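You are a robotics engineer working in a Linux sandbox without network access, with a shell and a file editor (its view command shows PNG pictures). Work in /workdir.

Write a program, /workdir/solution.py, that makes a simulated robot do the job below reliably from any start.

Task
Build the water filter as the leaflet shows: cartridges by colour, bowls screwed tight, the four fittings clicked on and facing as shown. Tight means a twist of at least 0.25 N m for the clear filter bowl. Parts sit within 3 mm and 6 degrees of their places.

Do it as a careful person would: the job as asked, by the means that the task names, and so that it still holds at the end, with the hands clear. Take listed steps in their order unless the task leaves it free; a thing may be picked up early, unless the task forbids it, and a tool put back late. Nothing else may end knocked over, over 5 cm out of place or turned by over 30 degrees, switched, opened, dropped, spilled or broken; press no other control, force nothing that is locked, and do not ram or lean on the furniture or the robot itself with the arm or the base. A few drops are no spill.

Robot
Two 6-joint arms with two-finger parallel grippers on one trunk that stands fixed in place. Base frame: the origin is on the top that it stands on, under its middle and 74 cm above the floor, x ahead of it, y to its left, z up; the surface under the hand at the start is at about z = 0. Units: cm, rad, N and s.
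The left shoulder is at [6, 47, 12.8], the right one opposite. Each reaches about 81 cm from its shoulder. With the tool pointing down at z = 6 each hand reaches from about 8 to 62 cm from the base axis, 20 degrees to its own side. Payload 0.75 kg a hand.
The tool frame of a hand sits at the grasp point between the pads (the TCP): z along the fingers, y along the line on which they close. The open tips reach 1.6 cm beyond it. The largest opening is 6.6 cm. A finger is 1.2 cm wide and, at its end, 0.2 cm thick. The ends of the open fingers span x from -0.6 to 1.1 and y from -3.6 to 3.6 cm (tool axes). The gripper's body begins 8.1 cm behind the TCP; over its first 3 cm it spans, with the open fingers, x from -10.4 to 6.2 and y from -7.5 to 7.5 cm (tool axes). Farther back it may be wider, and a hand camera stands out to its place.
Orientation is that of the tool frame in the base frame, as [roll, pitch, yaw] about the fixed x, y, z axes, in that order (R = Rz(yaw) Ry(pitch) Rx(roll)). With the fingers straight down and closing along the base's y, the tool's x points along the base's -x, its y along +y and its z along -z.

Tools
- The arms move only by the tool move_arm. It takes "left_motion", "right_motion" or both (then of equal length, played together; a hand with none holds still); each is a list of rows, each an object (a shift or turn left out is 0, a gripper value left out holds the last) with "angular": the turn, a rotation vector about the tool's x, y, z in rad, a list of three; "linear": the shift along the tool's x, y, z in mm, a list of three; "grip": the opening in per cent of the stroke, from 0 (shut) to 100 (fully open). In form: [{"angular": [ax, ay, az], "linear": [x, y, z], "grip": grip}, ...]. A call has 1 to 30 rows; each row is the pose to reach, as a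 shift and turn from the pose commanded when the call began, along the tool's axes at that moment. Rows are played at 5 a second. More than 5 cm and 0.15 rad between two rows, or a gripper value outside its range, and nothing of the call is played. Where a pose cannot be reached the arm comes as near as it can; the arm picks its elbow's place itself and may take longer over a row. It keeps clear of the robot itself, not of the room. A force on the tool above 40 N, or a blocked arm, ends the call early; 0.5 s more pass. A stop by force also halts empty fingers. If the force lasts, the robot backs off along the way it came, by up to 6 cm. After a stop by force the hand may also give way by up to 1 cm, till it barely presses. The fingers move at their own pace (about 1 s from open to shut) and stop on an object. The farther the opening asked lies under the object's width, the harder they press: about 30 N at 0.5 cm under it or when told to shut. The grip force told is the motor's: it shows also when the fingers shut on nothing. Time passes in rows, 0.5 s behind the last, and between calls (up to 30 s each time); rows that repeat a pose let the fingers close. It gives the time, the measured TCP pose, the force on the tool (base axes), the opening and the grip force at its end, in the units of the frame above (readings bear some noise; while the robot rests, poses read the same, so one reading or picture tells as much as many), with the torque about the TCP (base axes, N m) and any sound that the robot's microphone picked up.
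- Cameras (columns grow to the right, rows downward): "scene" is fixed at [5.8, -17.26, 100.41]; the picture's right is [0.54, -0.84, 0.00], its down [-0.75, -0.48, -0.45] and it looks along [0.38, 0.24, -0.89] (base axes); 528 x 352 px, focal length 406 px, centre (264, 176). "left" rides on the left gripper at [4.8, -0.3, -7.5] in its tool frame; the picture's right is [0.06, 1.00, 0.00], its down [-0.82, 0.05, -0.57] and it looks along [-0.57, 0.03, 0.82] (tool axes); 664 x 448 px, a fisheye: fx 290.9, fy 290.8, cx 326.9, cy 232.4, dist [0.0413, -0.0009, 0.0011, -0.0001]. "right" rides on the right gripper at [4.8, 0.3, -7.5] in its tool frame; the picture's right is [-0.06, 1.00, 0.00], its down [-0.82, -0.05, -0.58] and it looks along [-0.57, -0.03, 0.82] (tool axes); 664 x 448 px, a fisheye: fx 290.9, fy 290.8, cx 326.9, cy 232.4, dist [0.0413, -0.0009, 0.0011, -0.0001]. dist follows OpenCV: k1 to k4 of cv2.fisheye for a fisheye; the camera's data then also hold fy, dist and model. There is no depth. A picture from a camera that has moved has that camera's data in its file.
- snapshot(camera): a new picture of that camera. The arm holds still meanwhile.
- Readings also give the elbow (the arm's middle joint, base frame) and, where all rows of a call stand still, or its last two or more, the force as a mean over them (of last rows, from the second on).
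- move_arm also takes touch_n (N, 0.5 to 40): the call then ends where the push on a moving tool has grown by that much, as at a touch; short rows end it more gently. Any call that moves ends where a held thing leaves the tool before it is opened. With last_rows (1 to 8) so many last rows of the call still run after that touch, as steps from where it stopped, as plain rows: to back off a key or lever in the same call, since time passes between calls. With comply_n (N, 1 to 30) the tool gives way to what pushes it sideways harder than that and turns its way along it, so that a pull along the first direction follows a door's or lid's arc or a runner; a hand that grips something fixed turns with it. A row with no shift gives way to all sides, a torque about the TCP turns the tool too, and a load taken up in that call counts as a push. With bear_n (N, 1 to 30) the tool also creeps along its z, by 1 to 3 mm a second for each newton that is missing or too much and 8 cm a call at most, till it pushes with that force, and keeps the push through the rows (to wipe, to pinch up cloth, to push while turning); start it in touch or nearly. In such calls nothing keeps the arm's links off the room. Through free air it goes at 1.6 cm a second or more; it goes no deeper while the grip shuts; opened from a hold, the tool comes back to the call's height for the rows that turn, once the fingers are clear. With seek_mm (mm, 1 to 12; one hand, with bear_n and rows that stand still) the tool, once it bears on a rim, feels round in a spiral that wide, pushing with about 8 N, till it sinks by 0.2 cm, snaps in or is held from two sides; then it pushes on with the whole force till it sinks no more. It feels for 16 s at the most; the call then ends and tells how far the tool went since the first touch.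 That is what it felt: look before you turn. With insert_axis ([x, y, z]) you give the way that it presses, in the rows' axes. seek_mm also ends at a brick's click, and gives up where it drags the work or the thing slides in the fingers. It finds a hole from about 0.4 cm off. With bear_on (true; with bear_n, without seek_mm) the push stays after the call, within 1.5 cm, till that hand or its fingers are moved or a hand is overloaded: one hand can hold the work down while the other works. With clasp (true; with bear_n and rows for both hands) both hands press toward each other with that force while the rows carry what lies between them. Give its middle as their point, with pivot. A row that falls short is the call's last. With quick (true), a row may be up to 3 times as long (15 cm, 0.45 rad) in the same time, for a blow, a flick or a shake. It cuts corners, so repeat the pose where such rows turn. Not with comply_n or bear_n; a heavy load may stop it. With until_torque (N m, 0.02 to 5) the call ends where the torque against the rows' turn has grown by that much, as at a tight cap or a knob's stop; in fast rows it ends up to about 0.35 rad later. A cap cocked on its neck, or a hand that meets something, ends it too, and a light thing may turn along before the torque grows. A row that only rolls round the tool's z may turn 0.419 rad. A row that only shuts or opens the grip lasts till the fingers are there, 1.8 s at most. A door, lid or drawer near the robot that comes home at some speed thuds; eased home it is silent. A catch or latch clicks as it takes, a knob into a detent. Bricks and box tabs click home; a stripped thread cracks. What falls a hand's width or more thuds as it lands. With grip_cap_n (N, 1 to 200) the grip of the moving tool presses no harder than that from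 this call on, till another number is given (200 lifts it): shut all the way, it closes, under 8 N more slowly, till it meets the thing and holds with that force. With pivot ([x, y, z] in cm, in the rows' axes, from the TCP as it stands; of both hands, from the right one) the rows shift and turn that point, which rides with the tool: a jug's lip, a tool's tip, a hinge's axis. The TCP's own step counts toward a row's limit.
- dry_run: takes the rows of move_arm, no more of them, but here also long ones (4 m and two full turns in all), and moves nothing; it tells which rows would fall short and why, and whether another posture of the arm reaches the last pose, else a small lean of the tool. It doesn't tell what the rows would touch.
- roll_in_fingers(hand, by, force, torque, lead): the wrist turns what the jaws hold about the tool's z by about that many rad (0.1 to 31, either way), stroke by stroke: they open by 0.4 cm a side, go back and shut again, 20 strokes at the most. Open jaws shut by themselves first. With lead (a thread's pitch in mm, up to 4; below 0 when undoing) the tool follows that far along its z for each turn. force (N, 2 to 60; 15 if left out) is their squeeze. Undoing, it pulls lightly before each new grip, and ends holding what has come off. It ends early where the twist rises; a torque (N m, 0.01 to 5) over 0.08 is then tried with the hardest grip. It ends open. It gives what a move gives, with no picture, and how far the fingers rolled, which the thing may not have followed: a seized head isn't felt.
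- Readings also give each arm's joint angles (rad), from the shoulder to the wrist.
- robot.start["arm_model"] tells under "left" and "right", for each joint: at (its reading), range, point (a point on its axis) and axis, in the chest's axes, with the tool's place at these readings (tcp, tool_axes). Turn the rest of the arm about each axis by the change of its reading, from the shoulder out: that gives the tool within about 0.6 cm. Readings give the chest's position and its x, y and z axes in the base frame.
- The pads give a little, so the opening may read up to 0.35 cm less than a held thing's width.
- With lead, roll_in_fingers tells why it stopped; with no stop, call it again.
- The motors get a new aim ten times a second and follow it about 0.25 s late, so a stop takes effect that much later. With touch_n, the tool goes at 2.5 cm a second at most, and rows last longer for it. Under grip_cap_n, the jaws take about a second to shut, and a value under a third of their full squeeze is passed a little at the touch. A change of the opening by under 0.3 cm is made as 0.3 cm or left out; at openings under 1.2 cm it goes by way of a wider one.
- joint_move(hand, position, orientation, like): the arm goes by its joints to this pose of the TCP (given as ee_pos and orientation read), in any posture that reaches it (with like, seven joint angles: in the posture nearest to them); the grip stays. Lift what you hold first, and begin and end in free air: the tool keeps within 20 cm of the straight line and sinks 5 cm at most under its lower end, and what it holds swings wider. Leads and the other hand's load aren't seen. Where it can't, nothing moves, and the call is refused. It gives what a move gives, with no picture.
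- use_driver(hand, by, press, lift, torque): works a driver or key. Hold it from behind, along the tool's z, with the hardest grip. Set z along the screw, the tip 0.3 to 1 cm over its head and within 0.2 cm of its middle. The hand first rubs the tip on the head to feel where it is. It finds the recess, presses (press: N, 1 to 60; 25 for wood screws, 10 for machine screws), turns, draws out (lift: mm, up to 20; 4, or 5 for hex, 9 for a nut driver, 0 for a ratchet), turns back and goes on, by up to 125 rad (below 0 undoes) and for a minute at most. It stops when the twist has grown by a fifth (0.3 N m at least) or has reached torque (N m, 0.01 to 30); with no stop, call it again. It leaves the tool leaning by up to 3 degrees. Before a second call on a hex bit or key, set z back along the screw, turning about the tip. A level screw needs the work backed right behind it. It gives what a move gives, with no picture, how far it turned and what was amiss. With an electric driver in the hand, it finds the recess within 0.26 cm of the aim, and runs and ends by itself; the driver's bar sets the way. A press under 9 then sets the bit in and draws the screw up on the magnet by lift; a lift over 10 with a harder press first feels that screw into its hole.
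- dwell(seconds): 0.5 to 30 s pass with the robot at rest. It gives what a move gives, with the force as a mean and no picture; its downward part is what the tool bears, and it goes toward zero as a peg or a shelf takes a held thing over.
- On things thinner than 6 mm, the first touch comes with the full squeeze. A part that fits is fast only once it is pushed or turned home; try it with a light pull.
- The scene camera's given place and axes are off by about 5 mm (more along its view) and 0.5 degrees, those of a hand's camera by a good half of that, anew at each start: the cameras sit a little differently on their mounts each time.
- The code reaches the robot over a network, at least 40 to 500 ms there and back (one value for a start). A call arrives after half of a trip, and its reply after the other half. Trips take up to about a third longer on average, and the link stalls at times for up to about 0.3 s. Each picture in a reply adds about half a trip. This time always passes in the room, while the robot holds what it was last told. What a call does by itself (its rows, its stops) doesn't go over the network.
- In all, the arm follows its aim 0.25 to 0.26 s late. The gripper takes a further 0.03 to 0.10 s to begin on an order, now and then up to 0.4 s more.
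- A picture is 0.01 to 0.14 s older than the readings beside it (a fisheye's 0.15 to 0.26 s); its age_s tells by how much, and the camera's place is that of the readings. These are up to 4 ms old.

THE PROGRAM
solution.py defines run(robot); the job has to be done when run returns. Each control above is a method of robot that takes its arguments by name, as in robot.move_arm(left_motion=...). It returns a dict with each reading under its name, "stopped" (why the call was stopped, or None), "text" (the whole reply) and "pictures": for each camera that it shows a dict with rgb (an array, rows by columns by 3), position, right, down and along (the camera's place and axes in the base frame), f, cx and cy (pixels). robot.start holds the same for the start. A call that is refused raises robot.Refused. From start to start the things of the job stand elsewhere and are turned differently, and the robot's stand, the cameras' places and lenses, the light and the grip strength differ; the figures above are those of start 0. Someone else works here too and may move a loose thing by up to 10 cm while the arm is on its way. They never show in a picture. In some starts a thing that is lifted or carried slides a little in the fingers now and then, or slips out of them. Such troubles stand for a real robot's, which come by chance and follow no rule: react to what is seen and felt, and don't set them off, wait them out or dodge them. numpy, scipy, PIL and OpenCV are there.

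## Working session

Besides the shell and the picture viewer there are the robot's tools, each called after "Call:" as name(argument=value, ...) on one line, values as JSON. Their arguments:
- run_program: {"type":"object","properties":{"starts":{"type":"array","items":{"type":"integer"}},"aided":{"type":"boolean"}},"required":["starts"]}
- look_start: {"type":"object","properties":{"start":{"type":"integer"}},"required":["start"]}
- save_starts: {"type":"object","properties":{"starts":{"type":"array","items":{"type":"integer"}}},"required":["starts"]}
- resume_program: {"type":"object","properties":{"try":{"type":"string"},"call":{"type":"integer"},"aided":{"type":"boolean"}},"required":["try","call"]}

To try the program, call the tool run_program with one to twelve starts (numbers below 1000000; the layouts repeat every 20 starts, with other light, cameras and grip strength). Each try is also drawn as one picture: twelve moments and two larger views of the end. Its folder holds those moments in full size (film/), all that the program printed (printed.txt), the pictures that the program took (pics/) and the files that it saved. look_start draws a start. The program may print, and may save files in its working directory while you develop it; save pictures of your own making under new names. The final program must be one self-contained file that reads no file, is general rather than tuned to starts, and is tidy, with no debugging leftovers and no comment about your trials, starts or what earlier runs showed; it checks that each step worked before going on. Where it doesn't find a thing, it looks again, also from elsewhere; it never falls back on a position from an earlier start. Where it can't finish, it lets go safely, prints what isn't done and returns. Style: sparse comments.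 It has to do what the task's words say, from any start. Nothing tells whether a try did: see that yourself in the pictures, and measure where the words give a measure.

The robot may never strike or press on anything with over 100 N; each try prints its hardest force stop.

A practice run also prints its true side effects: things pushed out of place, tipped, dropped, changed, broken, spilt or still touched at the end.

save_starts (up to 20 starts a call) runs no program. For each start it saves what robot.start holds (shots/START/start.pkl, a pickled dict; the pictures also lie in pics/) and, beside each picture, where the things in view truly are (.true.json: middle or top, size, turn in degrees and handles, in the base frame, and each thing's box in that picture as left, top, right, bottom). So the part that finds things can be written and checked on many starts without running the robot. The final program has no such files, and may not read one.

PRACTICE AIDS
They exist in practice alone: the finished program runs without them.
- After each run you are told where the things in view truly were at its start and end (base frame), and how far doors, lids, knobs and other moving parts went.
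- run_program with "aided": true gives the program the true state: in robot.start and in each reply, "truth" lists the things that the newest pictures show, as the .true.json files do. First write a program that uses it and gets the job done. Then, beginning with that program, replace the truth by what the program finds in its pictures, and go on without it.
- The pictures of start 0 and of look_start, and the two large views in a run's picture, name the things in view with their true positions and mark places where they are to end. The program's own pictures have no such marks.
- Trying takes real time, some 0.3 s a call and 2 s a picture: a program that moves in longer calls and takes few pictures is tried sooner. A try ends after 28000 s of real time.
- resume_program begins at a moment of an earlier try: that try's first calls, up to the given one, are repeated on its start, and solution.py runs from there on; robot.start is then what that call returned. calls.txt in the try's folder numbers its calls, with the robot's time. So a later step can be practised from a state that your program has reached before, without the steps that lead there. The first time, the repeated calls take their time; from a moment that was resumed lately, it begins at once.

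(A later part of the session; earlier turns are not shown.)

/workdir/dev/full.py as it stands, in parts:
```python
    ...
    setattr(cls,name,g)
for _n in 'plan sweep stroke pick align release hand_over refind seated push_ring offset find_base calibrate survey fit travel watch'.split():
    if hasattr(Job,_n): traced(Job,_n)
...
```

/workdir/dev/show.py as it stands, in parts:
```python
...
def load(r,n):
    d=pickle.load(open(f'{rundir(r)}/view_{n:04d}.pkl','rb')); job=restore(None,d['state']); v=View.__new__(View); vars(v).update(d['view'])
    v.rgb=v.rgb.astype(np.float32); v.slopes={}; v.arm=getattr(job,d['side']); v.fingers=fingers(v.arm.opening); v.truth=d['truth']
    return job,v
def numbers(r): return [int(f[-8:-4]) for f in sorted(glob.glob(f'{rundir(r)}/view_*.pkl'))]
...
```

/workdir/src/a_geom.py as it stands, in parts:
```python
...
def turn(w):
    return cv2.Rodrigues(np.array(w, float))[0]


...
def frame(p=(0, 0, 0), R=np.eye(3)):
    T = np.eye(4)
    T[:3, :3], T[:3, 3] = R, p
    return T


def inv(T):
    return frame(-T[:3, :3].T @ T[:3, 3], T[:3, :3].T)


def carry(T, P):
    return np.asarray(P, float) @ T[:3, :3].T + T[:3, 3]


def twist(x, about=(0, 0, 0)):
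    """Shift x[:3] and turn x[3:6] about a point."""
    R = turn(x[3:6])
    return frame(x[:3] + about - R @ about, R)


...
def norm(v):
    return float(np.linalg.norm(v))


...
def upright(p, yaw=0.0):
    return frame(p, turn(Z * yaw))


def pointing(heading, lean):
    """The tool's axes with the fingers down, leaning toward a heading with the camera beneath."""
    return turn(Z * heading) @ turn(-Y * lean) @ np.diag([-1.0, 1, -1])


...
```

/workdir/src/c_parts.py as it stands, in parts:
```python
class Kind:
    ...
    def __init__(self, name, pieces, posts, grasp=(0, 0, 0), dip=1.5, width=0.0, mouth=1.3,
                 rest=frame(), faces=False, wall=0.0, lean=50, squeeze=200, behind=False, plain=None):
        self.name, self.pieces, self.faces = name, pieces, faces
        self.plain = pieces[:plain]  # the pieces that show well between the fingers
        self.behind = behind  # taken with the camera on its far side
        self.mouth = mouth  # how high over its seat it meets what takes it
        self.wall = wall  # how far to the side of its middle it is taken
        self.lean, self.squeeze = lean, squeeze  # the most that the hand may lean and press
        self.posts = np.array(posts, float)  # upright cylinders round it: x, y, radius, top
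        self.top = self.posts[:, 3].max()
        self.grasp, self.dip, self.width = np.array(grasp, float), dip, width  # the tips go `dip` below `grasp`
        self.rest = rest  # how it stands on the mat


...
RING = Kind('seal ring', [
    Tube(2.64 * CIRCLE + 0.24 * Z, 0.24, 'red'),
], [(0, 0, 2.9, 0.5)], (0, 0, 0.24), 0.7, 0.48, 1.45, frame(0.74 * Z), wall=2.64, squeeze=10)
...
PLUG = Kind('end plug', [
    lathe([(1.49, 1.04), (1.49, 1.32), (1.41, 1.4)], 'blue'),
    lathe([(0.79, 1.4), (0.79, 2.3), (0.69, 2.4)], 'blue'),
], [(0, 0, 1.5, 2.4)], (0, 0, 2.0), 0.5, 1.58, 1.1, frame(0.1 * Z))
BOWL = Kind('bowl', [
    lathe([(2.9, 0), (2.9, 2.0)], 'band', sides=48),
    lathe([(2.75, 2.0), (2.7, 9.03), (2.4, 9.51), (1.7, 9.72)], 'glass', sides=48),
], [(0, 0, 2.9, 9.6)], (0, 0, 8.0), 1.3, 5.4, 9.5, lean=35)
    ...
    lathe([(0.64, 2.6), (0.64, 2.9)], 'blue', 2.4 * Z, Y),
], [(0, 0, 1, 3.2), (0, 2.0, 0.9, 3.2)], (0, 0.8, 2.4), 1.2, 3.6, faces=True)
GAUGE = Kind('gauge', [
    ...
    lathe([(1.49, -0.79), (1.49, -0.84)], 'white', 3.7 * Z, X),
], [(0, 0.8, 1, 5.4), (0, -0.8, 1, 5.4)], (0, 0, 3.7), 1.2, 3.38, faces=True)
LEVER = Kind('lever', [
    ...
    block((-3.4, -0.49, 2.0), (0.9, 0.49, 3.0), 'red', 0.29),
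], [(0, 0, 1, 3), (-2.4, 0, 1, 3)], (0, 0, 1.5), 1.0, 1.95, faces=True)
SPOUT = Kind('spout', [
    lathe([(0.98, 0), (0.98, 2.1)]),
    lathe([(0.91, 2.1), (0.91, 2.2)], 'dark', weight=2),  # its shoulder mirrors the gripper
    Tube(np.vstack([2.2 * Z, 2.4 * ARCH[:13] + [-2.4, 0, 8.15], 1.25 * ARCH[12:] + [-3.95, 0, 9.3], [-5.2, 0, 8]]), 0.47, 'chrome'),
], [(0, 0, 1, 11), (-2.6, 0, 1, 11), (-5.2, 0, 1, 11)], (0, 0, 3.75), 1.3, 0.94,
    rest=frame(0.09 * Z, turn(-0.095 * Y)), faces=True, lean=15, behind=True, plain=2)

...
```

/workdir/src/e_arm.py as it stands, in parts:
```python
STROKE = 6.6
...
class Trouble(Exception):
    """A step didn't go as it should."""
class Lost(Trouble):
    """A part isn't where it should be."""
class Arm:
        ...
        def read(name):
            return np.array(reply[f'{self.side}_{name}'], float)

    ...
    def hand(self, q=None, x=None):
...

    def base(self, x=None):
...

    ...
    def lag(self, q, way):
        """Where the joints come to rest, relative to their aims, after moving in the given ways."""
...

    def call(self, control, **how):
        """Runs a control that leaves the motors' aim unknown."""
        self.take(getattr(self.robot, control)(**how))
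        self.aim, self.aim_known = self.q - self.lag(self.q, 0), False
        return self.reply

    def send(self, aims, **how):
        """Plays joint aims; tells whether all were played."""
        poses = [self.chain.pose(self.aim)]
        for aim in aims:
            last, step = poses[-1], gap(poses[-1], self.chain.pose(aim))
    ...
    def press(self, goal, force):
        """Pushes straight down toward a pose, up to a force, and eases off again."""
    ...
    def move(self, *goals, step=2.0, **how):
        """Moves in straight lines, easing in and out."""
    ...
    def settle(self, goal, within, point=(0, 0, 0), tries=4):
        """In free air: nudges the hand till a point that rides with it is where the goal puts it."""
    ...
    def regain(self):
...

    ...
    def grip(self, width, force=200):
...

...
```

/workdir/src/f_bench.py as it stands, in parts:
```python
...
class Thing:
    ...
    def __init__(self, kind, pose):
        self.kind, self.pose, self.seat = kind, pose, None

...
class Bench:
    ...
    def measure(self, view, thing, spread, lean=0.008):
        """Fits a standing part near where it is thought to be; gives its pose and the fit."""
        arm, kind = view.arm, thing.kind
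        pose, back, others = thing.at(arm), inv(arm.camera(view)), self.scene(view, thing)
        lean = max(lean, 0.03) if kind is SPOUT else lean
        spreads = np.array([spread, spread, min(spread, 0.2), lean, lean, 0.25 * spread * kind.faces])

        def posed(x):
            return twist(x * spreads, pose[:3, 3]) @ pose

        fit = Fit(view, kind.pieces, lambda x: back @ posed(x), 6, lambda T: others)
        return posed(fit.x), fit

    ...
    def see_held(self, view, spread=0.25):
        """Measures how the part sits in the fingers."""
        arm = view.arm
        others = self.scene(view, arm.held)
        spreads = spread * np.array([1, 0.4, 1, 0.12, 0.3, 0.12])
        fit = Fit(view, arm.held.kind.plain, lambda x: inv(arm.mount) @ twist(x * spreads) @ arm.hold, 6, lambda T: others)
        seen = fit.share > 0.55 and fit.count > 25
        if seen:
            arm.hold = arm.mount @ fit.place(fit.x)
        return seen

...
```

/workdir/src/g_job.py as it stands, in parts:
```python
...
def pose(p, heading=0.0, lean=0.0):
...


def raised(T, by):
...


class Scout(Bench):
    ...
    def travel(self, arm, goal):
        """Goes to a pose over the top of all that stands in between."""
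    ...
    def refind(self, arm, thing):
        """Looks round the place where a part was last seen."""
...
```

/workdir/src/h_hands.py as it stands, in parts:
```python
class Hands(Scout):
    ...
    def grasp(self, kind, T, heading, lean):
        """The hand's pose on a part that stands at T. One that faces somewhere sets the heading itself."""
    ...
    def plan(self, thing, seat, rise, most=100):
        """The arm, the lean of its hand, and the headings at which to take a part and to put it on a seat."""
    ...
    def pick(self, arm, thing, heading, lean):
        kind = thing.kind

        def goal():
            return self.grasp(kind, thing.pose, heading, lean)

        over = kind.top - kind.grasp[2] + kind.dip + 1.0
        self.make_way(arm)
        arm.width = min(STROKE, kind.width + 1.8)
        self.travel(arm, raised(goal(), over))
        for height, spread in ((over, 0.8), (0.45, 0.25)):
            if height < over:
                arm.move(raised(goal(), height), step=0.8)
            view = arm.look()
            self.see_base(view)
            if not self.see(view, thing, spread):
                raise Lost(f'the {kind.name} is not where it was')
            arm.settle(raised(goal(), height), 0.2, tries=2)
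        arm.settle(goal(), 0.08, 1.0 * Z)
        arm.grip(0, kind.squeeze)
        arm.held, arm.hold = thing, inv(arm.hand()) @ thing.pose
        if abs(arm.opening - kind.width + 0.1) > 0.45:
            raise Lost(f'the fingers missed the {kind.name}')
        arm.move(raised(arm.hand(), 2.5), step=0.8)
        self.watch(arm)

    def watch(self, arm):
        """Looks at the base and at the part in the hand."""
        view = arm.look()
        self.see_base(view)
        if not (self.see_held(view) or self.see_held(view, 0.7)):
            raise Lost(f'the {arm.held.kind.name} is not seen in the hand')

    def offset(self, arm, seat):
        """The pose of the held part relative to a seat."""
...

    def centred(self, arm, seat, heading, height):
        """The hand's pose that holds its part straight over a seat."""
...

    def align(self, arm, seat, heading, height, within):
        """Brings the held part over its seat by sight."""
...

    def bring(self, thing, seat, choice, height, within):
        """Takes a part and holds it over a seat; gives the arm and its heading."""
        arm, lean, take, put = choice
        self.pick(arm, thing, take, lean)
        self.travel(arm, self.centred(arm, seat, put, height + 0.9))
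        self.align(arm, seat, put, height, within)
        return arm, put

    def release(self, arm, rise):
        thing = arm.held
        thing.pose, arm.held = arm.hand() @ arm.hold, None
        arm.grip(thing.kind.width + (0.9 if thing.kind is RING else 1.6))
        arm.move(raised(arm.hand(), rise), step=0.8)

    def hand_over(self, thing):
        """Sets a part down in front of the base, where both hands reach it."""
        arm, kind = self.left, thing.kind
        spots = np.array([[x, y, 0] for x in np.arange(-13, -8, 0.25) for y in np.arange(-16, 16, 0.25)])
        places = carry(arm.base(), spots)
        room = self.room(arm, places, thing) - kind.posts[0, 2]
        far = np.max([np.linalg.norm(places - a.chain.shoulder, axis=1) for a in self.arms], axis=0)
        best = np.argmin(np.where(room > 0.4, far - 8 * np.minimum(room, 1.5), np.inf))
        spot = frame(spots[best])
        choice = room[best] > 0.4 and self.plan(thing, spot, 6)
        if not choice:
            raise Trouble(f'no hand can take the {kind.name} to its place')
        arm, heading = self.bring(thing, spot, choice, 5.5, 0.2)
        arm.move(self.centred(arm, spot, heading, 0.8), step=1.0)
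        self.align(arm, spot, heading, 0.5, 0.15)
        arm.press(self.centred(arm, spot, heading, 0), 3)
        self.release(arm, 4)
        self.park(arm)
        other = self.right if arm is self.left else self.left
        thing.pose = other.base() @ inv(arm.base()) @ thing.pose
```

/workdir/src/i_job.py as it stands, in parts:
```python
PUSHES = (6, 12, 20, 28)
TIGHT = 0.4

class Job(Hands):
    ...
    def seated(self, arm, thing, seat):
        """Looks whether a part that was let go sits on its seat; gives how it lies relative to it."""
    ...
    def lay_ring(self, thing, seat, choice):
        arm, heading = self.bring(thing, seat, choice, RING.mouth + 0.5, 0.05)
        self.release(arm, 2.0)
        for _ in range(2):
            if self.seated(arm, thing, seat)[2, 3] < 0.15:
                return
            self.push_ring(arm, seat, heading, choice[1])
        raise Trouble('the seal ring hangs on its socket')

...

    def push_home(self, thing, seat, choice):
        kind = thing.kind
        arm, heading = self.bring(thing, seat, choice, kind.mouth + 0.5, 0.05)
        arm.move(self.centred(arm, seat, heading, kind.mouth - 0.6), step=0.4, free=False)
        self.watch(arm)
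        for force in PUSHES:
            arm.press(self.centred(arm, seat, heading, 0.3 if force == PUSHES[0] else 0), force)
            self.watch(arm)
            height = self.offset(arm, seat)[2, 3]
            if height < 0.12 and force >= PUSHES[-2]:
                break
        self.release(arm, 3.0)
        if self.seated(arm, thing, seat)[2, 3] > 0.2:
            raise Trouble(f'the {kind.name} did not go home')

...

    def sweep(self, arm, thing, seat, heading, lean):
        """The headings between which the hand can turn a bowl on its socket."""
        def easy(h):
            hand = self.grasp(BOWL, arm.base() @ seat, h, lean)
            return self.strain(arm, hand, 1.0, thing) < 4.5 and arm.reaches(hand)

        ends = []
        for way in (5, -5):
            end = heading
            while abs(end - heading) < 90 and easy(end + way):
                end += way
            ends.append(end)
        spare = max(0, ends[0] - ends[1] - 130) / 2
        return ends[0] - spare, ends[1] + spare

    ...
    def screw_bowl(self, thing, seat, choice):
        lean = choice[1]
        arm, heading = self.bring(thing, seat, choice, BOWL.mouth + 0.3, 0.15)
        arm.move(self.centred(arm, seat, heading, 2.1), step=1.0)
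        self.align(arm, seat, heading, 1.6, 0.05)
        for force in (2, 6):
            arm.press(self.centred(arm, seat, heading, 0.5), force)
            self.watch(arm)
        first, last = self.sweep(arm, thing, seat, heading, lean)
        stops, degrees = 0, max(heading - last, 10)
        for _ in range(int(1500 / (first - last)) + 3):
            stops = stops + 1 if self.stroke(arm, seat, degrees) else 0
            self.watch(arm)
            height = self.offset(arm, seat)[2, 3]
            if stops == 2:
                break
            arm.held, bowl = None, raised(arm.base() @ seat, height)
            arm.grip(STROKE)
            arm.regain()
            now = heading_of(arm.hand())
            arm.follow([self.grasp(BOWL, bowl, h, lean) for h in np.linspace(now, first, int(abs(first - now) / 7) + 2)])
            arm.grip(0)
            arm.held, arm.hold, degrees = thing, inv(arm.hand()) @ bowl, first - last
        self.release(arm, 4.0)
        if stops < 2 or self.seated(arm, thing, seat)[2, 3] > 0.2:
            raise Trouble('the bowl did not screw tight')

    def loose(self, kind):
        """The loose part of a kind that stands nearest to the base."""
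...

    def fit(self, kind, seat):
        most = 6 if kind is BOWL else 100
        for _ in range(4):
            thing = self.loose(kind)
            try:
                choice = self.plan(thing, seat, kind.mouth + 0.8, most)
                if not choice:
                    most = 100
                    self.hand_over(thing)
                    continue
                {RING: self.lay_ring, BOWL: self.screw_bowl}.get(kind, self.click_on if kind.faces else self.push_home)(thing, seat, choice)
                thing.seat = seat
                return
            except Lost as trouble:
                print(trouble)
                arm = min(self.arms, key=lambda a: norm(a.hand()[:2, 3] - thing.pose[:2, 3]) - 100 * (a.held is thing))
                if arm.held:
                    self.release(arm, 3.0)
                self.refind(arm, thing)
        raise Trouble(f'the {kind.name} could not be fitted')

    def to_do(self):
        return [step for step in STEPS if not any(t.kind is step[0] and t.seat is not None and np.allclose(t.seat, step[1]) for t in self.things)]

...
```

```bash
cd /workdir; grep -E "=====|offset|press|align|snap\b|held " runs/023_start0/log.txt | grep -v "#.*snapshot" | cut -c1-170 | sed -n '/gauge/,$p' | head -90; grep -v "fit \|#" runs/017_start0/log.txt | cut -c1-170 | head -70
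```

```text
plan 50 0.980489865316519 -54.01951013468348
      settle [-0.14  3.49  3.2 ]
      settle [ 0.11 -1.37 -0.3 ]
      settle [-0.19 -1.02  4.94]
      settle [-0.71  0.46 -1.23]
      settle [-0.59  0.67 -6.03]
      settle [ 0.44 -0.65  2.41]
      settle [-0.19  0.49 -1.4 ]
   off [ 0.1   0.01 -0.4 ] [-10.9   -4.73   2.54]
      settle [ 0.99  0.15 -4.02]
      settle [ 0.49 -1.47  3.99]
      settle [ 0.74 -0.48  0.8 ]
      settle [ 0.28  0.05 -0.8 ]
in [-0.04  0.12  1.12] [0.01 0.01] [5.21 0.07 4.37] ([43.0, -11.0, 8.6], -144.0, 1)
6 [-0.03  0.04  0.65] [0.01 0.03] [5.35 0.06 4.17] ([43.1, -11.1, 8.1], -144.0, 2)
12 [-0.06  0.09  0.57] [ 0.   -0.01] [5.34 0.05 4.2 ] ([43.0, -11.0, 8.1], -144.0, 0)
20 [-0.05  0.04  0.05] [ 0. -0.] [5.3  0.04 4.19] ([43.0, -11.0, 7.5], -144.0, 0)
after [-0.05  0.1   0.05] 0.8218390804597702 ('green filter cartridge', [43.0, -11.0, 7.5], -144.0, 0)
CHECKPOINT cart2 173 clock 321.3
plan 35 1.0055030288367999 -33.9944969711632
      settle [-2.06  0.86  0.95]
      settle [0.31 0.02 0.51]
      settle [-0.59 -0.06  0.87]
      settle [-0.6  -0.03 -3.64]
      settle [-0.74  0.44 -0.6 ]
   off [ 0.08 -0.12 -0.57] [-12.29  -0.33   2.08]
      settle [ 0.76 -1.24 -5.68]
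      settle [-0.99 -0.67 -1.71]
      settle [ 0.19 -0.99  2.58]
      settle [ 0.55 -0.5   2.07]
      settle [ 0.61 -0.37 -1.02]
   off [ 0.04  0.01 -0.3 ] [ 1.97 -1.09  1.62]
      settle [ 0.37  0.14 -3.02]
      settle [-1.28 -0.96  0.67]
      settle [-0.66 -1.07  2.33]
      settle [-0.86 -0.16 -0.24]
in [-0.02 -0.02  1.12] [0.01 0.02] [4.16 0.04 5.29] ([42.9, -2.5, 8.6], -124.0, 1)
6 [-0.01 -0.04  1.11] [-0.    0.01] [4.25 0.04 5.22] ([42.9, -2.5, 8.6], -124.0, 1)
12 [-0.07  0.02  0.1 ] [0.01 0.04] [4.44 0.04 5.05] ([42.9, -2.5, 7.6], -124.0, 2)
20 [-0.06  0.03  0.04] [-0.   -0.01] [4.38 0.03 5.09] ([42.8, -2.4, 7.5], -124.0, 0)
after [-0.07  0.05  0.03] 0.7828571428571428 ('black filter cartridge', [42.8, -2.4, 7.5], -124.0, 0)
CHECKPOINT cart1 209 clock 388.1
plan 15 1.0159478769524064 -18.984052123047594
      settle [-0.69 -0.34  0.85]
      settle [-0.51  1.39 -0.36]
      settle [-0.58  1.41 -4.87]
      settle [-0.14  1.19 -0.65]
      settle [-0.21  0.48  0.44]
   off [-0.03  0.04 -0.92] [-3.53 -8.52  5.25]
      settle [-0.25  0.44 -9.23]
      settle [-0.05  0.36 -1.44]
   off [ 0.05  0.14 -0.09] [ 6.43 -4.95  2.98]
      settle [ 0.5   1.38 -0.87]
      settle [ 0.79 -0.27  0.11]
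      settle [-0.03  0.38 -0.06]
in [-0.04 -0.03  1.14] [0. 0.] [1.89 0.02 6.22] ([42.6, 6.1, 8.6], -109.0, 0)
6 [-0.09  0.06  0.34] [0.   0.01] [1.94 0.01 6.19] ([42.6, 6.2, 7.8], -109.0, 0)
12 [-0.09  0.04  0.07] [-0. -0.] [1.96 0.01 6.19] ([42.6, 6.2, 7.6], -109.0, 0)
20 [-0.08  0.04  0.02] [-0.    0.01] [ 1.96 -0.01  6.18] ([42.6, 6.2, 7.5], -109.0, 0)
after [-0.06  0.02 -0.01] 0.8380281690140845 ('yellow filter cartridge', [42.6, 6.2, 7.5], -109.0, 0)
CHECKPOINT cart0 238 clock 442.3
plan 50 1.0637004298181736 -53.93629957018182
      settle [ 2.39  2.51 -0.11]
      settle [0.38 0.63 0.08]
      settle [0.58 0.17 1.25]
      settle [ 0.61  0.23 -3.22]
      settle [0.24 0.83 0.07]
   off [-0.02 -0.1  -0.61] [4.74 8.28 0.53]
      settle [-0.24 -1.02 -6.1 ]
      settle [ 0.84 -0.53  2.77]
```

```bash
cd /workdir && grep -E "=====|offset|press|align|heard|seated|# .* move_arm (7|8|9) " runs/023_start0/log.txt | cut -c1-150 | head -70; grep -E "^(in|6|12|20|28|after|3|8|15) " runs/017_start0/log.txt | cut -c1-120 | tail -22; for r in 021 022; do grep -E "=====|offset|stroke|sweep" runs/${r}_start0/log.txt | cut -c1-110 | head -30; done
```

```text
===== inlet elbow [-4.41 11.6   2.6 ]
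  # 697 [1.8s 1415] move_arm 8  [35.42, 0.98, 17.56] F [0.3, -1.2, -0.1] T [0.02, 0.09, 0.02] o 5.36 0.0  
  # 702 [1.6s 1425] move_arm 8  [27.18, 5.39, 4.21] F [-1.7, 2.5, -1.9] T [-0.32, -0.04, -0.03] o 5.36 0.0  
  # 707 [4.7s 1432] move_arm 7  [27.23, 5.3, 6.35] F [1.3, -0.6, -1.2] T [-0.14, 0.0, 0.02] o 3.5 30.0  
711 offset (left [-4.41 11.6   2.6 ]) -> [0.12 0.03 2.61]
715 offset (left [-4.41 11.6   2.6 ]) -> [ 0.12 -0.07  1.85]
717 align (left [-4.41 11.6   2.6 ] 1.18 1.80 0.05) -> None
  # 718 [6.1s 1450] move_arm 7  [35.68, 9.33, 7.13] F [-5.5, 5.5, -3.0] T [-0.26, -0.24, -0.05] o 3.5 29.9  
720 press ([35.28  9.56  6.65] 6) -> True
721 offset (left [-4.41 11.6   2.6 ]) -> [ 0.05 -0.04  0.05]
722 press ([35.26  9.56  6.67] 12) -> True
723 offset (left [-4.41 11.6   2.6 ]) -> [-0.01 -0.02  0.07]
724 press ([35.26  9.55  6.67] 20) -> True
725 offset (left [-4.41 11.6   2.6 ]) -> [-0.01  0.01  0.07]
  # 727 [1.5s 1468] move_arm 8  [35.75, 9.26, 9.49] F [1.6, -2.0, -0.5] T [-0.14, -0.18, -0.03] o 5.2 0.0  
728 seated (left inlet elbow[34.99  8.74  3.88] [-4.41 11.6   2.6 ]) -> [-0.02  0.02  0.15]
  # 733 [11.5s 1477] move_arm 13  [36.11, 8.52, 8.45] F [-0.3, -0.8, -0.3] T [0.23, 0.07, 0.04] o 0.0 23.6  heard: snap
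733 press ([35.67  8.73  8.55] 12) -> True
  # 734 [5.3s 1480] move_arm 7  [36.08, 8.4, 10.98] F [2.8, -2.6, 0.2] T [0.15, 0.21, 0.01] o 0.0 23.6  
736 seated (left inlet elbow[35.    8.73  3.78] [-4.41 11.6   2.6 ]) -> [-0.    0.01  0.04]
===== lever [-4.41 -4.3   2.6 ]
  # 737 [1.9s 1485] move_arm 7  [36.09, 8.36, 17.51] F [-3.7, 5.8, -3.4] T [-0.24, -0.07, -0.02] o 6.6 0.0  
  # 743 [1.8s 1502] move_arm 8  [28.7, -11.79, 3.73] F [-1.5, -4.1, -3.0] T [0.27, -0.16, 0.07] o 3.77 0.1  
  # 748 [8.4s 1510] move_arm 7  [28.61, -11.68, 5.86] F [3.9, 5.5, -0.6] T [-0.16, 0.16, -0.03] o 1.91 29.6  
752 offset (right [-4.41 -4.3   2.6 ]) -> [-0.08  0.07  2.53]
756 offset (right [-4.41 -4.3   2.6 ]) -> [-0.06 -0.09  1.7 ]
758 align (right [-4.41 -4.3   2.6 ] 1.01 1.80 0.05) -> None
  # 759 [7.1s 1527] move_arm 8  [35.76, -6.5, 6.62] F [-0.5, -2.1, -1.9] T [0.02, -0.13, -0.04] o 1.91 30.4  
761 press ([35.85 -7.15  5.74] 6) -> True
762 offset (right [-4.41 -4.3   2.6 ]) -> [-0.03  0.01  0.13]
763 press ([35.86 -7.15  5.73] 12) -> True
764 offset (right [-4.41 -4.3   2.6 ]) -> [-0.01 -0.03  0.19]
765 press ([35.86 -7.15  5.74] 20) -> True
766 offset (right [-4.41 -4.3   2.6 ]) -> [0.03 0.05 0.12]
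  # 768 [1.7s 1545] move_arm 9  [35.73, -6.38, 9.64] F [-6.6, -7.1, -4.1] T [0.23, -0.15, 0.02] o 3.61 0.1  
769 seated (right lever[35.76 -7.14  3.59] [-4.41 -4.3   2.6 ]) -> [0.05 0.02 0.08]
773 press ([36.37 -7.15  8.12] 12) -> True
774 press ([36.37 -7.15  8.12] 18) -> True
  # 775 [13.1s 1561] move_arm 13  [36.25, -6.57, 8.4] F [-1.1, 0.0, -1.2] T [0.06, 0.08, 0.0] o 0.0 23.5  heard: snap
775 press ([36.37 -7.15  8.12] 24) -> True
  # 776 [2.6s 1563] move_arm 7  [36.28, -6.46, 11.22] F [-5.7, -8.0, -2.6] T [0.24, -0.11, 0.03] o 0.0 23.1  
778 seated (right lever[35.77 -7.16  3.48] [-4.41 -4.3   2.6 ]) -> [ 0.05  0.   -0.04]
===== spout [ -4.41 -11.6    2.6 ]
  # 779 [1.6s 1568] move_arm 7  [36.22, -6.47, 17.62] F [-4.5, -6.3, -4.3] T [0.27, -0.17, 0.04] o 2.69 0.0  
  # 791 [6.5s 1589] move_arm 7  [31.09, -23.91, 9.96] F [2.6, 3.1, -0.5] T [-0.2, 0.13, -0.01] o 0.87 30.2  
795 offset (right [ -4.41 -11.6    2.6 ]) -> [0.6  0.05 2.7 ]
798 offset (right [ -4.41 -11.6    2.6 ]) -> [ 0.02 -0.06  1.75]
801 align (right [ -4.41 -11.6    2.6 ] 1.06 1.80 0.05) -> None
  # 802 [7.3s 1607] move_arm 7  [36.03, -13.77, 11.42] F [3.8, 3.2, 9.3] T [-0.22, 0.25, -0.01] o 0.87 29.4  
804 press ([ 35.88 -14.49   9.65] 6) -> True
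  # 807 [1.7s 1618] move_arm 8  [35.91, -13.96, 14.51] F [0.6, 1.4, 0.7] T [-0.18, 0.11, 0.0] o 2.58 0.0  
  # 811 [2.0s 1625] move_arm 8  [27.0, -13.7, 19.73] F [2.5, 2.6, 1.1] T [-0.01, 0.13, -0.01] o 2.58 0.1  
20 [-0.06  0.03  0.04] [-0.   -0.01] [4.38 0.03 5.09] ([42.8, -2.4, 7.5], -124.0, 0)
after [-0.07  0.05  0.03] 0.7828571428571428 ('black filter cartridge', [42.8, -2.4, 7.5], -124.0, 0)
in [-0.04 -0.03  1.14] [0. 0.] [1.89 0.02 6.22] ([42.6, 6.1, 8.6], -109.0, 0)
6 [-0.09  0.06  0.34] [0.   0.01] [1.94 0.01 6.19] ([42.6, 6.2, 7.8], -109.0, 0)
12 [-0.09  0.04  0.07] [-0. -0.] [1.96 0.01 6.19] ([42.6, 6.2, 7.6], -109.0, 0)
20 [-0.08  0.04  0.02] [-0.    0.01] [ 1.96 -0.01  6.18] ([42.6, 6.2, 7.5], -109.0, 0)
after [-0.06  0.02 -0.01] 0.8380281690140845 ('yellow filter cartridge', [42.6, 6.2, 7.5], -109.0, 0)
in [ 0.07 -0.09  0.83] [0.01 0.  ] [1.88 0.04 2.73] ([43.1, -11.1, 12.4], -142.0, 2)
3 [ 0.02 -0.01  0.71] [-0.   -0.01] [1.88 0.04 2.72] ([43.0, -11.0, 12.2], -141.0, 1)
8 [-0.12  0.1   0.28] [0.01 0.01] [1.93 0.02 2.62] ([43.0, -11.0, 11.8], -142.0, 1)
15 [-0.02 -0.01  0.09] [-0.   -0.02] [1.89 0.03 2.69] ([43.0, -11.0, 11.6], -141.0, 0)
after [-0.06  0.04  0.11] 0.974025974025974 ('blue end plug', [43.0, -11.0, 11.6], -141.0, 0)
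in [ 0.15 -0.14  0.92] [-0.01 -0.01] [1.62 0.02 2.91] ([43.0, -2.6, 12.4], -129.0, 1)
3 [ 0.14 -0.23  0.57] [-0.   -0.02] [1.62 0.02 2.91] ([43.0, -2.7, 12.1], -129.0, 1)
8 [0.07 0.01 0.29] [-0. -0.] [1.62 0.01 2.91] ([42.9, -2.4, 11.8], -129.0, 0)
15 [-0.03  0.03  0.07] [-0. -0.] [ 1.61 -0.01  2.9 ] ([42.8, -2.4, 11.6], -129.0, 0)
after [-0.04  0.04  0.1 ] 0.987012987012987 ('blue end plug', [42.8, -2.4, 11.6], -129.0, 0)
in [ 0.07 -0.11  0.86] [-0.   -0.01] [1.17 0.02 2.96] ([42.8, 6.1, 12.4], -104.0, 1)
3 [ 0.1  -0.12  0.41] [-0.01 -0.01] [1.16 0.01 2.97] ([42.8, 6.1, 11.9], -104.0, 1)
8 [ 0.05 -0.1   0.38] [-0.01 -0.01] [1.16 0.   2.97] ([42.7, 6.1, 11.9], -104.0, 1)
15 [-0.03  0.02  0.09] [ 0. -0.] [1.15 0.02 2.96] ([42.6, 6.2, 11.6], -104.0, 0)
after [-0.04 -0.    0.12] 0.8974358974358975 ('blue end plug', [42.7, 6.2, 11.6], -104.0, 0)
===== bowl [2.4 8.6 3. ]
357 offset (right [2.4 8.6 3. ]) -> [ 0.04 -0.19 11.43]
361 offset (right [2.4 8.6 3. ]) -> [-0.09 -0.07  9.66]
363 offset (right [2.4 8.6 3. ]) -> [-0.02 -0.17  2.01]
371 sweep (right bowl[ 37.78 -24.2    0.9 ] [2.4 8.6 3. ] 55.94 35) -> (85.94 30.94)
373 stroke (right [2.4 8.6 3. ] 25.00) -> False
374 offset (right [2.4 8.6 3. ]) -> [-0.   -0.03  0.75]
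379 stroke (right [2.4 8.6 3. ] 55.00) -> False
380 offset (right [2.4 8.6 3. ]) -> [-0.01 -0.05  0.7 ]
385 stroke (right [2.4 8.6 3. ] 55.00) -> False
386 offset (right [2.4 8.6 3. ]) -> [-0.03 -0.02  0.69]
391 stroke (right [2.4 8.6 3. ] 55.00) -> False
392 offset (right [2.4 8.6 3. ]) -> [-0.   -0.05  0.61]
397 stroke (right [2.4 8.6 3. ] 55.00) -> False
398 offset (right [2.4 8.6 3. ]) -> [-0.01 -0.01  0.56]
403 stroke (right [2.4 8.6 3. ] 55.00) -> False
404 offset (right [2.4 8.6 3. ]) -> [-0.04 -0.06  0.57]
409 stroke (right [2.4 8.6 3. ] 55.00) -> False
410 offset (right [2.4 8.6 3. ]) -> [-0.06 -0.07  0.52]
415 stroke (right [2.4 8.6 3. ] 55.00) -> False
416 offset (right [2.4 8.6 3. ]) -> [-0.08 -0.09  0.49]
421 stroke (right [2.4 8.6 3. ] 55.00) -> False
422 offset (right [2.4 8.6 3. ]) -> [-0.04 -0.06  0.41]
427 stroke (right [2.4 8.6 3. ] 55.00) -> False
428 offset (right [2.4 8.6 3. ]) -> [-0.08 -0.08  0.39]
433 stroke (right [2.4 8.6 3. ] 55.00) -> False
434 offset (right [2.4 8.6 3. ]) -> [-0.06 -0.08  0.34]
439 stroke (right [2.4 8.6 3. ] 55.00) -> False
440 offset (right [2.4 8.6 3. ]) -> [-0.09 -0.08  0.32]
445 stroke (right [2.4 8.6 3. ] 55.00) -> False
```

```bash
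cd /workdir && python3 - <<'E'
p='src/e_arm.py'; s=open(p).read()
s=s.replace('''        self.aim, self.aim_known = self.q - self.lag(self.q, 0), False
        return self.reply
''','''        self.aim, self.aim_known = self.q - self.lag(self.q, 0), False
        if self.held and self.opening < min(self.held.kind.width - 0.3, 0.75 * self.held.kind.width) - 0.15:
            thing, self.held = self.held, None
            thing.pose = self.hand() @ self.hold
            raise Lost(f'the {thing.kind.name} left the fingers')
        return self.reply
''')
open(p,'w').write(s)

p='src/h_hands.py'; s=open(p).read()
s=s.replace('''        arm.grip(0, kind.squeeze)
        arm.held, arm.hold = thing, inv(arm.hand()) @ thing.pose
        if abs(arm.opening - kind.width + 0.1) > 0.45:
            raise Lost(f'the fingers missed the {kind.name}')
        arm.move(raised(arm.hand(), 2.5), step=0.8)
        self.watch(arm)
''','''        arm.grip(0, kind.squeeze)
        if abs(arm.opening - kind.width + 0.1) > min(0.45, 0.5 * kind.width):
            arm.grip(arm.opening + 1.8)
            arm.move(raised(arm.hand(), over), step=0.8)
            raise Lost(f'the fingers missed the {kind.name}')
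        arm.held, arm.hold = thing, self.pinched(kind, inv(arm.hand()) @ thing.pose)
        arm.move(raised(arm.hand(), 2.5), step=0.8)
        self.watch(arm)

    def pinched(self, kind, hold):
        """How a part sits in the hand once the pads have centred it."""
        point, axis = carry(hold, kind.grasp), hold[:3, 2]
        return twist(np.r_[0, -kind.wall - point[1], 0, axis[1] * np.cross(Y, axis)], point) @ hold
''')
s=s.replace('''        if not (self.see_held(view) or self.see_held(view, 0.7)):
            raise Lost(''','''        if not (self.see_held(view) or self.see_held(view, 0.7)):
            raise Trouble(''')
s=s.replace('''    def bring(self, thing, seat, choice, height, within):
        """Takes a part and holds it over a seat; gives the arm and its heading."""
        arm, lean, take, put = choice
        self.pick(arm, thing, take, lean)
        self.travel(arm, self.centred(arm, seat, put, height + 0.9))
        self.align(arm, seat, put, height, within)
        return arm, put
''','''    def bring(self, thing, seat, choice, height):
        """Takes a part and carries it over a seat; gives the arm and its heading."""
        arm, lean, take, put = choice
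        if arm.held is not thing:
            self.pick(arm, thing, take, lean)
        self.travel(arm, self.centred(arm, seat, put, height + 0.9))
        return arm, put

    def put_back(self, arm):
        """Sets the held part down where it was taken from."""
        place = arm.held.pose @ inv(arm.hold)
        self.travel(arm, raised(place, 2.5))
        arm.settle(raised(place, 1.6), 0.08)
        arm.move(raised(place, 0.1), step=0.5, free=False)
        self.release(arm)
''')
s=s.replace('''    def release(self, arm, rise):
        thing = arm.held
        thing.pose, arm.held = arm.hand() @ arm.hold, None
        arm.grip(thing.kind.width + (0.9 if thing.kind is RING else 1.6))
        arm.move(raised(arm.hand(), rise), step=0.8)
''','''    def release(self, arm):
        thing, kind = arm.held, arm.held.kind
        thing.pose, arm.held = arm.hand() @ arm.hold, None
        arm.grip(kind.width + (0.9 if kind is RING else 1.6))
        arm.move(raised(arm.hand(), kind.top - kind.grasp[2] + kind.dip + 1.0), step=0.8)
''')
s=s.replace('''        arm, heading = self.bring(thing, spot, choice, 5.5, 0.2)
        arm.move(self.centred(arm, spot, heading, 0.8), step=1.0)
''','''        arm, heading = self.bring(thing, spot, choice, 5.5)
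        self.align(arm, spot, heading, 5.5, 0.2)
        arm.move(self.centred(arm, spot, heading, 0.8), step=1.0)
''').replace("self.release(arm, 4)","self.release(arm)")
open(p,'w').write(s)

p='src/i_job.py'; s=open(p).read()
a=s.index("    def push_home("); b=s.index("    def sweep(")
s=s[:a]+'''    def insert(self, arm, seat, heading):
        """Pushes the held part onto its seat. Where it stops on the rim, it is tried again a little to one side."""
        kind = arm.held.kind
        for shift in SHIFTS:
            aim = seat @ frame((*shift, 0))
            self.align(arm, aim, heading, kind.mouth + 0.5, 0.05)
            arm.snapped = False
            arm.move(self.centred(arm, aim, heading, kind.mouth - 0.6), step=0.4, free=False)
            if kind is PLUG or self.offset(arm, seat)[2, 3] < kind.mouth - 0.3:
                self.watch(arm)
                for force in kind.pushes:
                    height = self.offset(arm, seat)[2, 3]
                    arm.press(self.centred(arm, aim, heading, max(0, height - (0.9 if force < 10 else 0.4))), force)
                    self.watch(arm)
                    if arm.snapped or self.offset(arm, seat)[2, 3] < 0.12 and force >= 20 and not kind.faces:
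                        return
                if self.offset(arm, seat)[2, 3] < 0.5:
                    return
            arm.move(self.centred(arm, aim, heading, kind.mouth + 0.6), step=0.5, free=False)
        raise Trouble(f'the {kind.name} would not go on')

    def push_home(self, thing, seat, choice):
        kind = thing.kind
        arm, heading = self.bring(thing, seat, choice, kind.mouth + 0.5)
        self.insert(arm, seat, heading)
        self.release(arm)
        for pushes in range(3):
            high = self.seated(arm, thing, seat)[2, 3] > 0.2
            if arm.snapped if kind.faces else not high:
                return
            if pushes < 2 and kind is not SPOUT:
                self.press_top(arm, thing, seat, heading, choice[1])
        raise Trouble(f'the {kind.name} did not go home')

    def press_top(self, arm, thing, seat, heading, lean):
        R, tip = pointing(np.radians(heading), np.radians(lean)), np.array([0.8, 0, 1.55])

        def touching(height):
            return frame(carry(arm.base() @ seat, (thing.kind.top + height) * Z) - R @ tip, R)

        arm.grip(0)
        arm.regain()
        arm.settle(touching(0.9), 0.08, tip)
        for force in (14, 22, 30):
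            arm.press(touching(0.1), force)
            if arm.snapped:
                break
        arm.move(touching(1.5), step=0.8)
        arm.grip(STROKE)

'''+s[b:]
s=s.replace('''        arm, heading = self.bring(thing, seat, choice, RING.mouth + 0.5, 0.05)
        self.release(arm, 2.0)
''','''        arm, heading = self.bring(thing, seat, choice, RING.mouth + 0.5)
        self.align(arm, seat, heading, RING.mouth + 0.5, 0.05)
        self.release(arm)
''')
s=s.replace('''        arm, heading = self.bring(thing, seat, choice, BOWL.mouth + 0.3, 0.15)
''','''        arm, heading = self.bring(thing, seat, choice, BOWL.mouth + 0.3)
        self.align(arm, seat, heading, BOWL.mouth + 0.3, 0.15)
''').replace("self.release(arm, 4.0)","self.release(arm)")
s=s.replace("PUSHES = (6, 12, 20, 28)\n","SHIFTS = ((0, 0), (0, 0), (-0.2, 0), (0.2, 0), (0, 0.2), (0, -0.2), (-0.4, 0), (0.4, 0))\n")
a=s.index("    def fit(self"); b=s.index("    def to_do(")
s=s[:a]+'''    def fit(self, kind, seat):
        way = {RING: self.lay_ring, BOWL: self.screw_bowl}.get(kind, self.push_home)
        for _ in range(4):
            thing = self.loose(kind)
            try:
                choice = self.plan(thing, seat, kind.mouth + 0.8, 6 if kind is BOWL and not thing.relayed else 100)
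                if not choice:
                    self.hand_over(thing)
                    continue
                way(thing, seat, choice)
                thing.seat = seat
                return
            except Trouble as trouble:
                print(f'Trying again: {trouble}.')
                arm = min(self.arms, key=lambda a: norm(a.hand()[:2, 3] - thing.pose[:2, 3]) - 100 * (a.held is thing))
                if arm.held:
                    self.put_back(arm)
                if isinstance(trouble, Lost):
                    self.refind(arm, thing)
        raise Trouble(f'the {kind.name} could not be fitted')

'''+s[b:]
s=s.replace("                self.release(arm, 3.0)\n            self.park","                self.put_back(arm)\n            self.park")
open(p,'w').write(s)

p='src/h_hands.py'; s=open(p).read()
s=s.replace("        thing.pose = other.base() @ inv(arm.base()) @ thing.pose","        thing.pose, thing.relayed = other.base() @ inv(arm.base()) @ thing.pose, True")
open(p,'w').write(s)
p='src/f_bench.py'; s=open(p).read()
s=s.replace("self.kind, self.pose, self.seat = kind, pose, None","self.kind, self.pose, self.seat, self.relayed = kind, pose, None, False")
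s=s.replace('''        spreads = spread * np.array([1, 0.4, 1, 0.12, 0.3, 0.12])
''','''        spreads = spread * np.array([1, 0.15, 0.3, 0.01, 0.01, 0.01] if arm.held.kind is SPOUT else [1, 0.4, 1, 0.12, 0.3, 0.12])
''')
s=s.replace('''        lean = max(lean, 0.03) if kind is SPOUT else lean
        spreads = np.array([spread, spread, min(spread, 0.2), lean, lean, 0.25 * spread * kind.faces])
''','''        spreads = np.array([spread, spread, min(spread, 0.2), lean, lean, 0.25 * spread * kind.faces])
        if kind is SPOUT:
            spreads[2:] = 0.05, lean, 0.02, 0.02
''')
open(p,'w').write(s)
p='src/c_parts.py'; s=open(p).read()
s=s.replace("behind=False, plain=None):","behind=False, plain=None,\n                 pushes=(6, 12, 20, 28)):")
s=s.replace("        self.behind = behind","        self.pushes = pushes  # the forces with which it is pushed while it is held\n        self.behind = behind")
s=s.replace("1.2, 3.6, faces=True)","1.2, 3.6, faces=True, pushes=(6, 14))").replace("1.2, 3.38, faces=True)","1.2, 3.38, faces=True, pushes=(6, 14))").replace("1.0, 1.95, faces=True)","1.0, 1.95, faces=True, pushes=(6, 14))")
s=s.replace("behind=True, plain=2)","behind=True, plain=2, pushes=(6, 14, 22, 28, 30))")
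open(p,'w').write(s)
p='dev/full.py'; s=open(p).read()
s=s.replace("'plan sweep","'insert put_back press_top plan sweep")
open(p,'w').write(s)
E
cat > /tmp/t.py <<'E'
import sys; sys.path.insert(0,'/workdir/dev')
from show import *
job,v=load(24,786)
H=frame((0.3,0.2,4),turn([0.05,0.1,0.02])@np.diag([1.,-1,-1])); print(job.pinched(SPOUT,H), carry(job.pinched(SPOUT,H),SPOUT.grasp))
job,v=load(13,numbers(13)[3]); print(v.arm.hold, carry(v.arm.hold,RING.grasp))
E
python3 /tmp/t.py; python3 - <<'E'
import pickle,sys
sys.path.insert(0,'/workdir/dev')
from show import *
s=pickle.load(open('/workdir/runs/023_start0/ck_0778.pkl','rb'))
for n,d in s['things']:
    if n=='spout':
        print(d['pose']); d['pose']=upright(np.r_[d['pose'][:2,3],1.0],0.0185)@SPOUT.rest
pickle.dump(s,open('/tmp/ck.pkl','wb'))
E
python3 dev/build.py dev/harness.py dev/xl.py dev/full.py /tmp/ck.pkl
```

```text
[[ 0.99  0.02 -0.1   0.3 ]
 [ 0.02 -1.    0.   -0.  ]
 [-0.1  -0.   -0.99  4.  ]
 [ 0.    0.    0.    1.  ]] [-0.08  0.    0.27]
[[-0.77  0.   -0.64  0.72]
 [-0.01  1.    0.01 -2.61]
 [ 0.64  0.02 -0.77  1.32]
 [ 0.    0.    0.    1.  ]] [ 0.56 -2.6   1.13]
[[  1.    -0.02  -0.09  31.55]
 [  0.02   1.    -0.02 -24.43]
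 [  0.09   0.01   1.     0.99]
 [  0.     0.     0.     1.  ]]
resume at call 778
```

Call:
resume_program(try="023_start0", call=778, aided=true)

```text
start 0: the program ran to its end; ended at 1688 s after 58 calls; force stops 0; side effects: none; picture: runs/026_start0/film.png
truly, at the start (base frame, cm): water filter base middle [40.4, -2.5, 3.3], turned -89.0 degrees; red seal ring middle [26.7, 30.7, 2.0], turned -89.0 degrees; yellow filter cartridge middle [43.3, 23.6, 4.9], turned -89.0 degrees; blue end plug middle [35.2, 30.9, 2.3], turned -89.0 degrees; red seal ring middle [26.8, 23.2, 2.0], turned -89.0 degrees; black filter cartridge middle [43.2, 31.1, 4.9], turned -89.0 degrees; blue end plug middle [35.3, 23.4, 2.3], turned -89.0 degrees; red seal ring middle [27.0, 15.7, 2.0], turned -89.0 degrees; green filter cartridge middle [43.5, 16.1, 4.9], turned -89.0 degrees; blue end plug middle [35.5, 15.9, 2.3], turned -89.0 degrees; clear filter bowl middle [43.8, -22.4, 5.8], turned -89.0 degrees; clear filter bowl middle [44.1, -32.4, 5.8], turned -89.0 degrees; clear filter bowl middle [35.1, -36.1, 5.8], turned -89.0 degrees; grey inlet elbow middle [27.2, 6.0, 2.6], turned -89.0 degrees; filter gauge middle [27.4, -3.8, 3.7], turned -89.0 degrees; red filter lever middle [27.7, -12.3, 2.5], turned -89.0 degrees
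truly, at the end (base frame, cm): water filter base middle [40.4, -2.5, 3.3], turned -89.0 degrees; yellow filter cartridge middle [42.5, 6.1, 7.5], turned -108.0 degrees; blue end plug middle [42.6, 6.1, 11.6], turned -104.0 degrees; black filter cartridge middle [42.7, -2.5, 7.5], turned -124.0 degrees; blue end plug middle [42.8, -2.5, 11.6], turned -129.0 degrees; red seal ring middle [43.0, -11.0, 3.8], turned -146.0 degrees; green filter cartridge middle [43.0, -11.0, 7.5], turned -144.0 degrees; blue end plug middle [43.0, -11.0, 11.6], turned -141.0 degrees; clear filter bowl middle [42.5, 6.1, 8.8], turned -154.0 degrees; clear filter bowl middle [42.8, -2.5, 8.8], turned 117.0 degrees; clear filter bowl middle [43.0, -11.1, 8.8], turned 101.0 degrees; grey inlet elbow middle [35.7, 9.8, 5.2], turned -89.0 degrees; filter gauge middle [35.9, 1.7, 6.3], turned -89.0 degrees; red filter lever middle [34.9, -6.9, 5.1], turned -90.0 degrees; filter spout middle [33.8, -14.2, 9.2], turned -92.0 degrees; pale parts board middle [35.9, -2.6, 1.1], turned -89.0 degrees
!! 801 watch: Trouble the spout is not seen in the hand
Trying again: the spout is not seen in the hand.
calls 836 pics 14 real 183
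```

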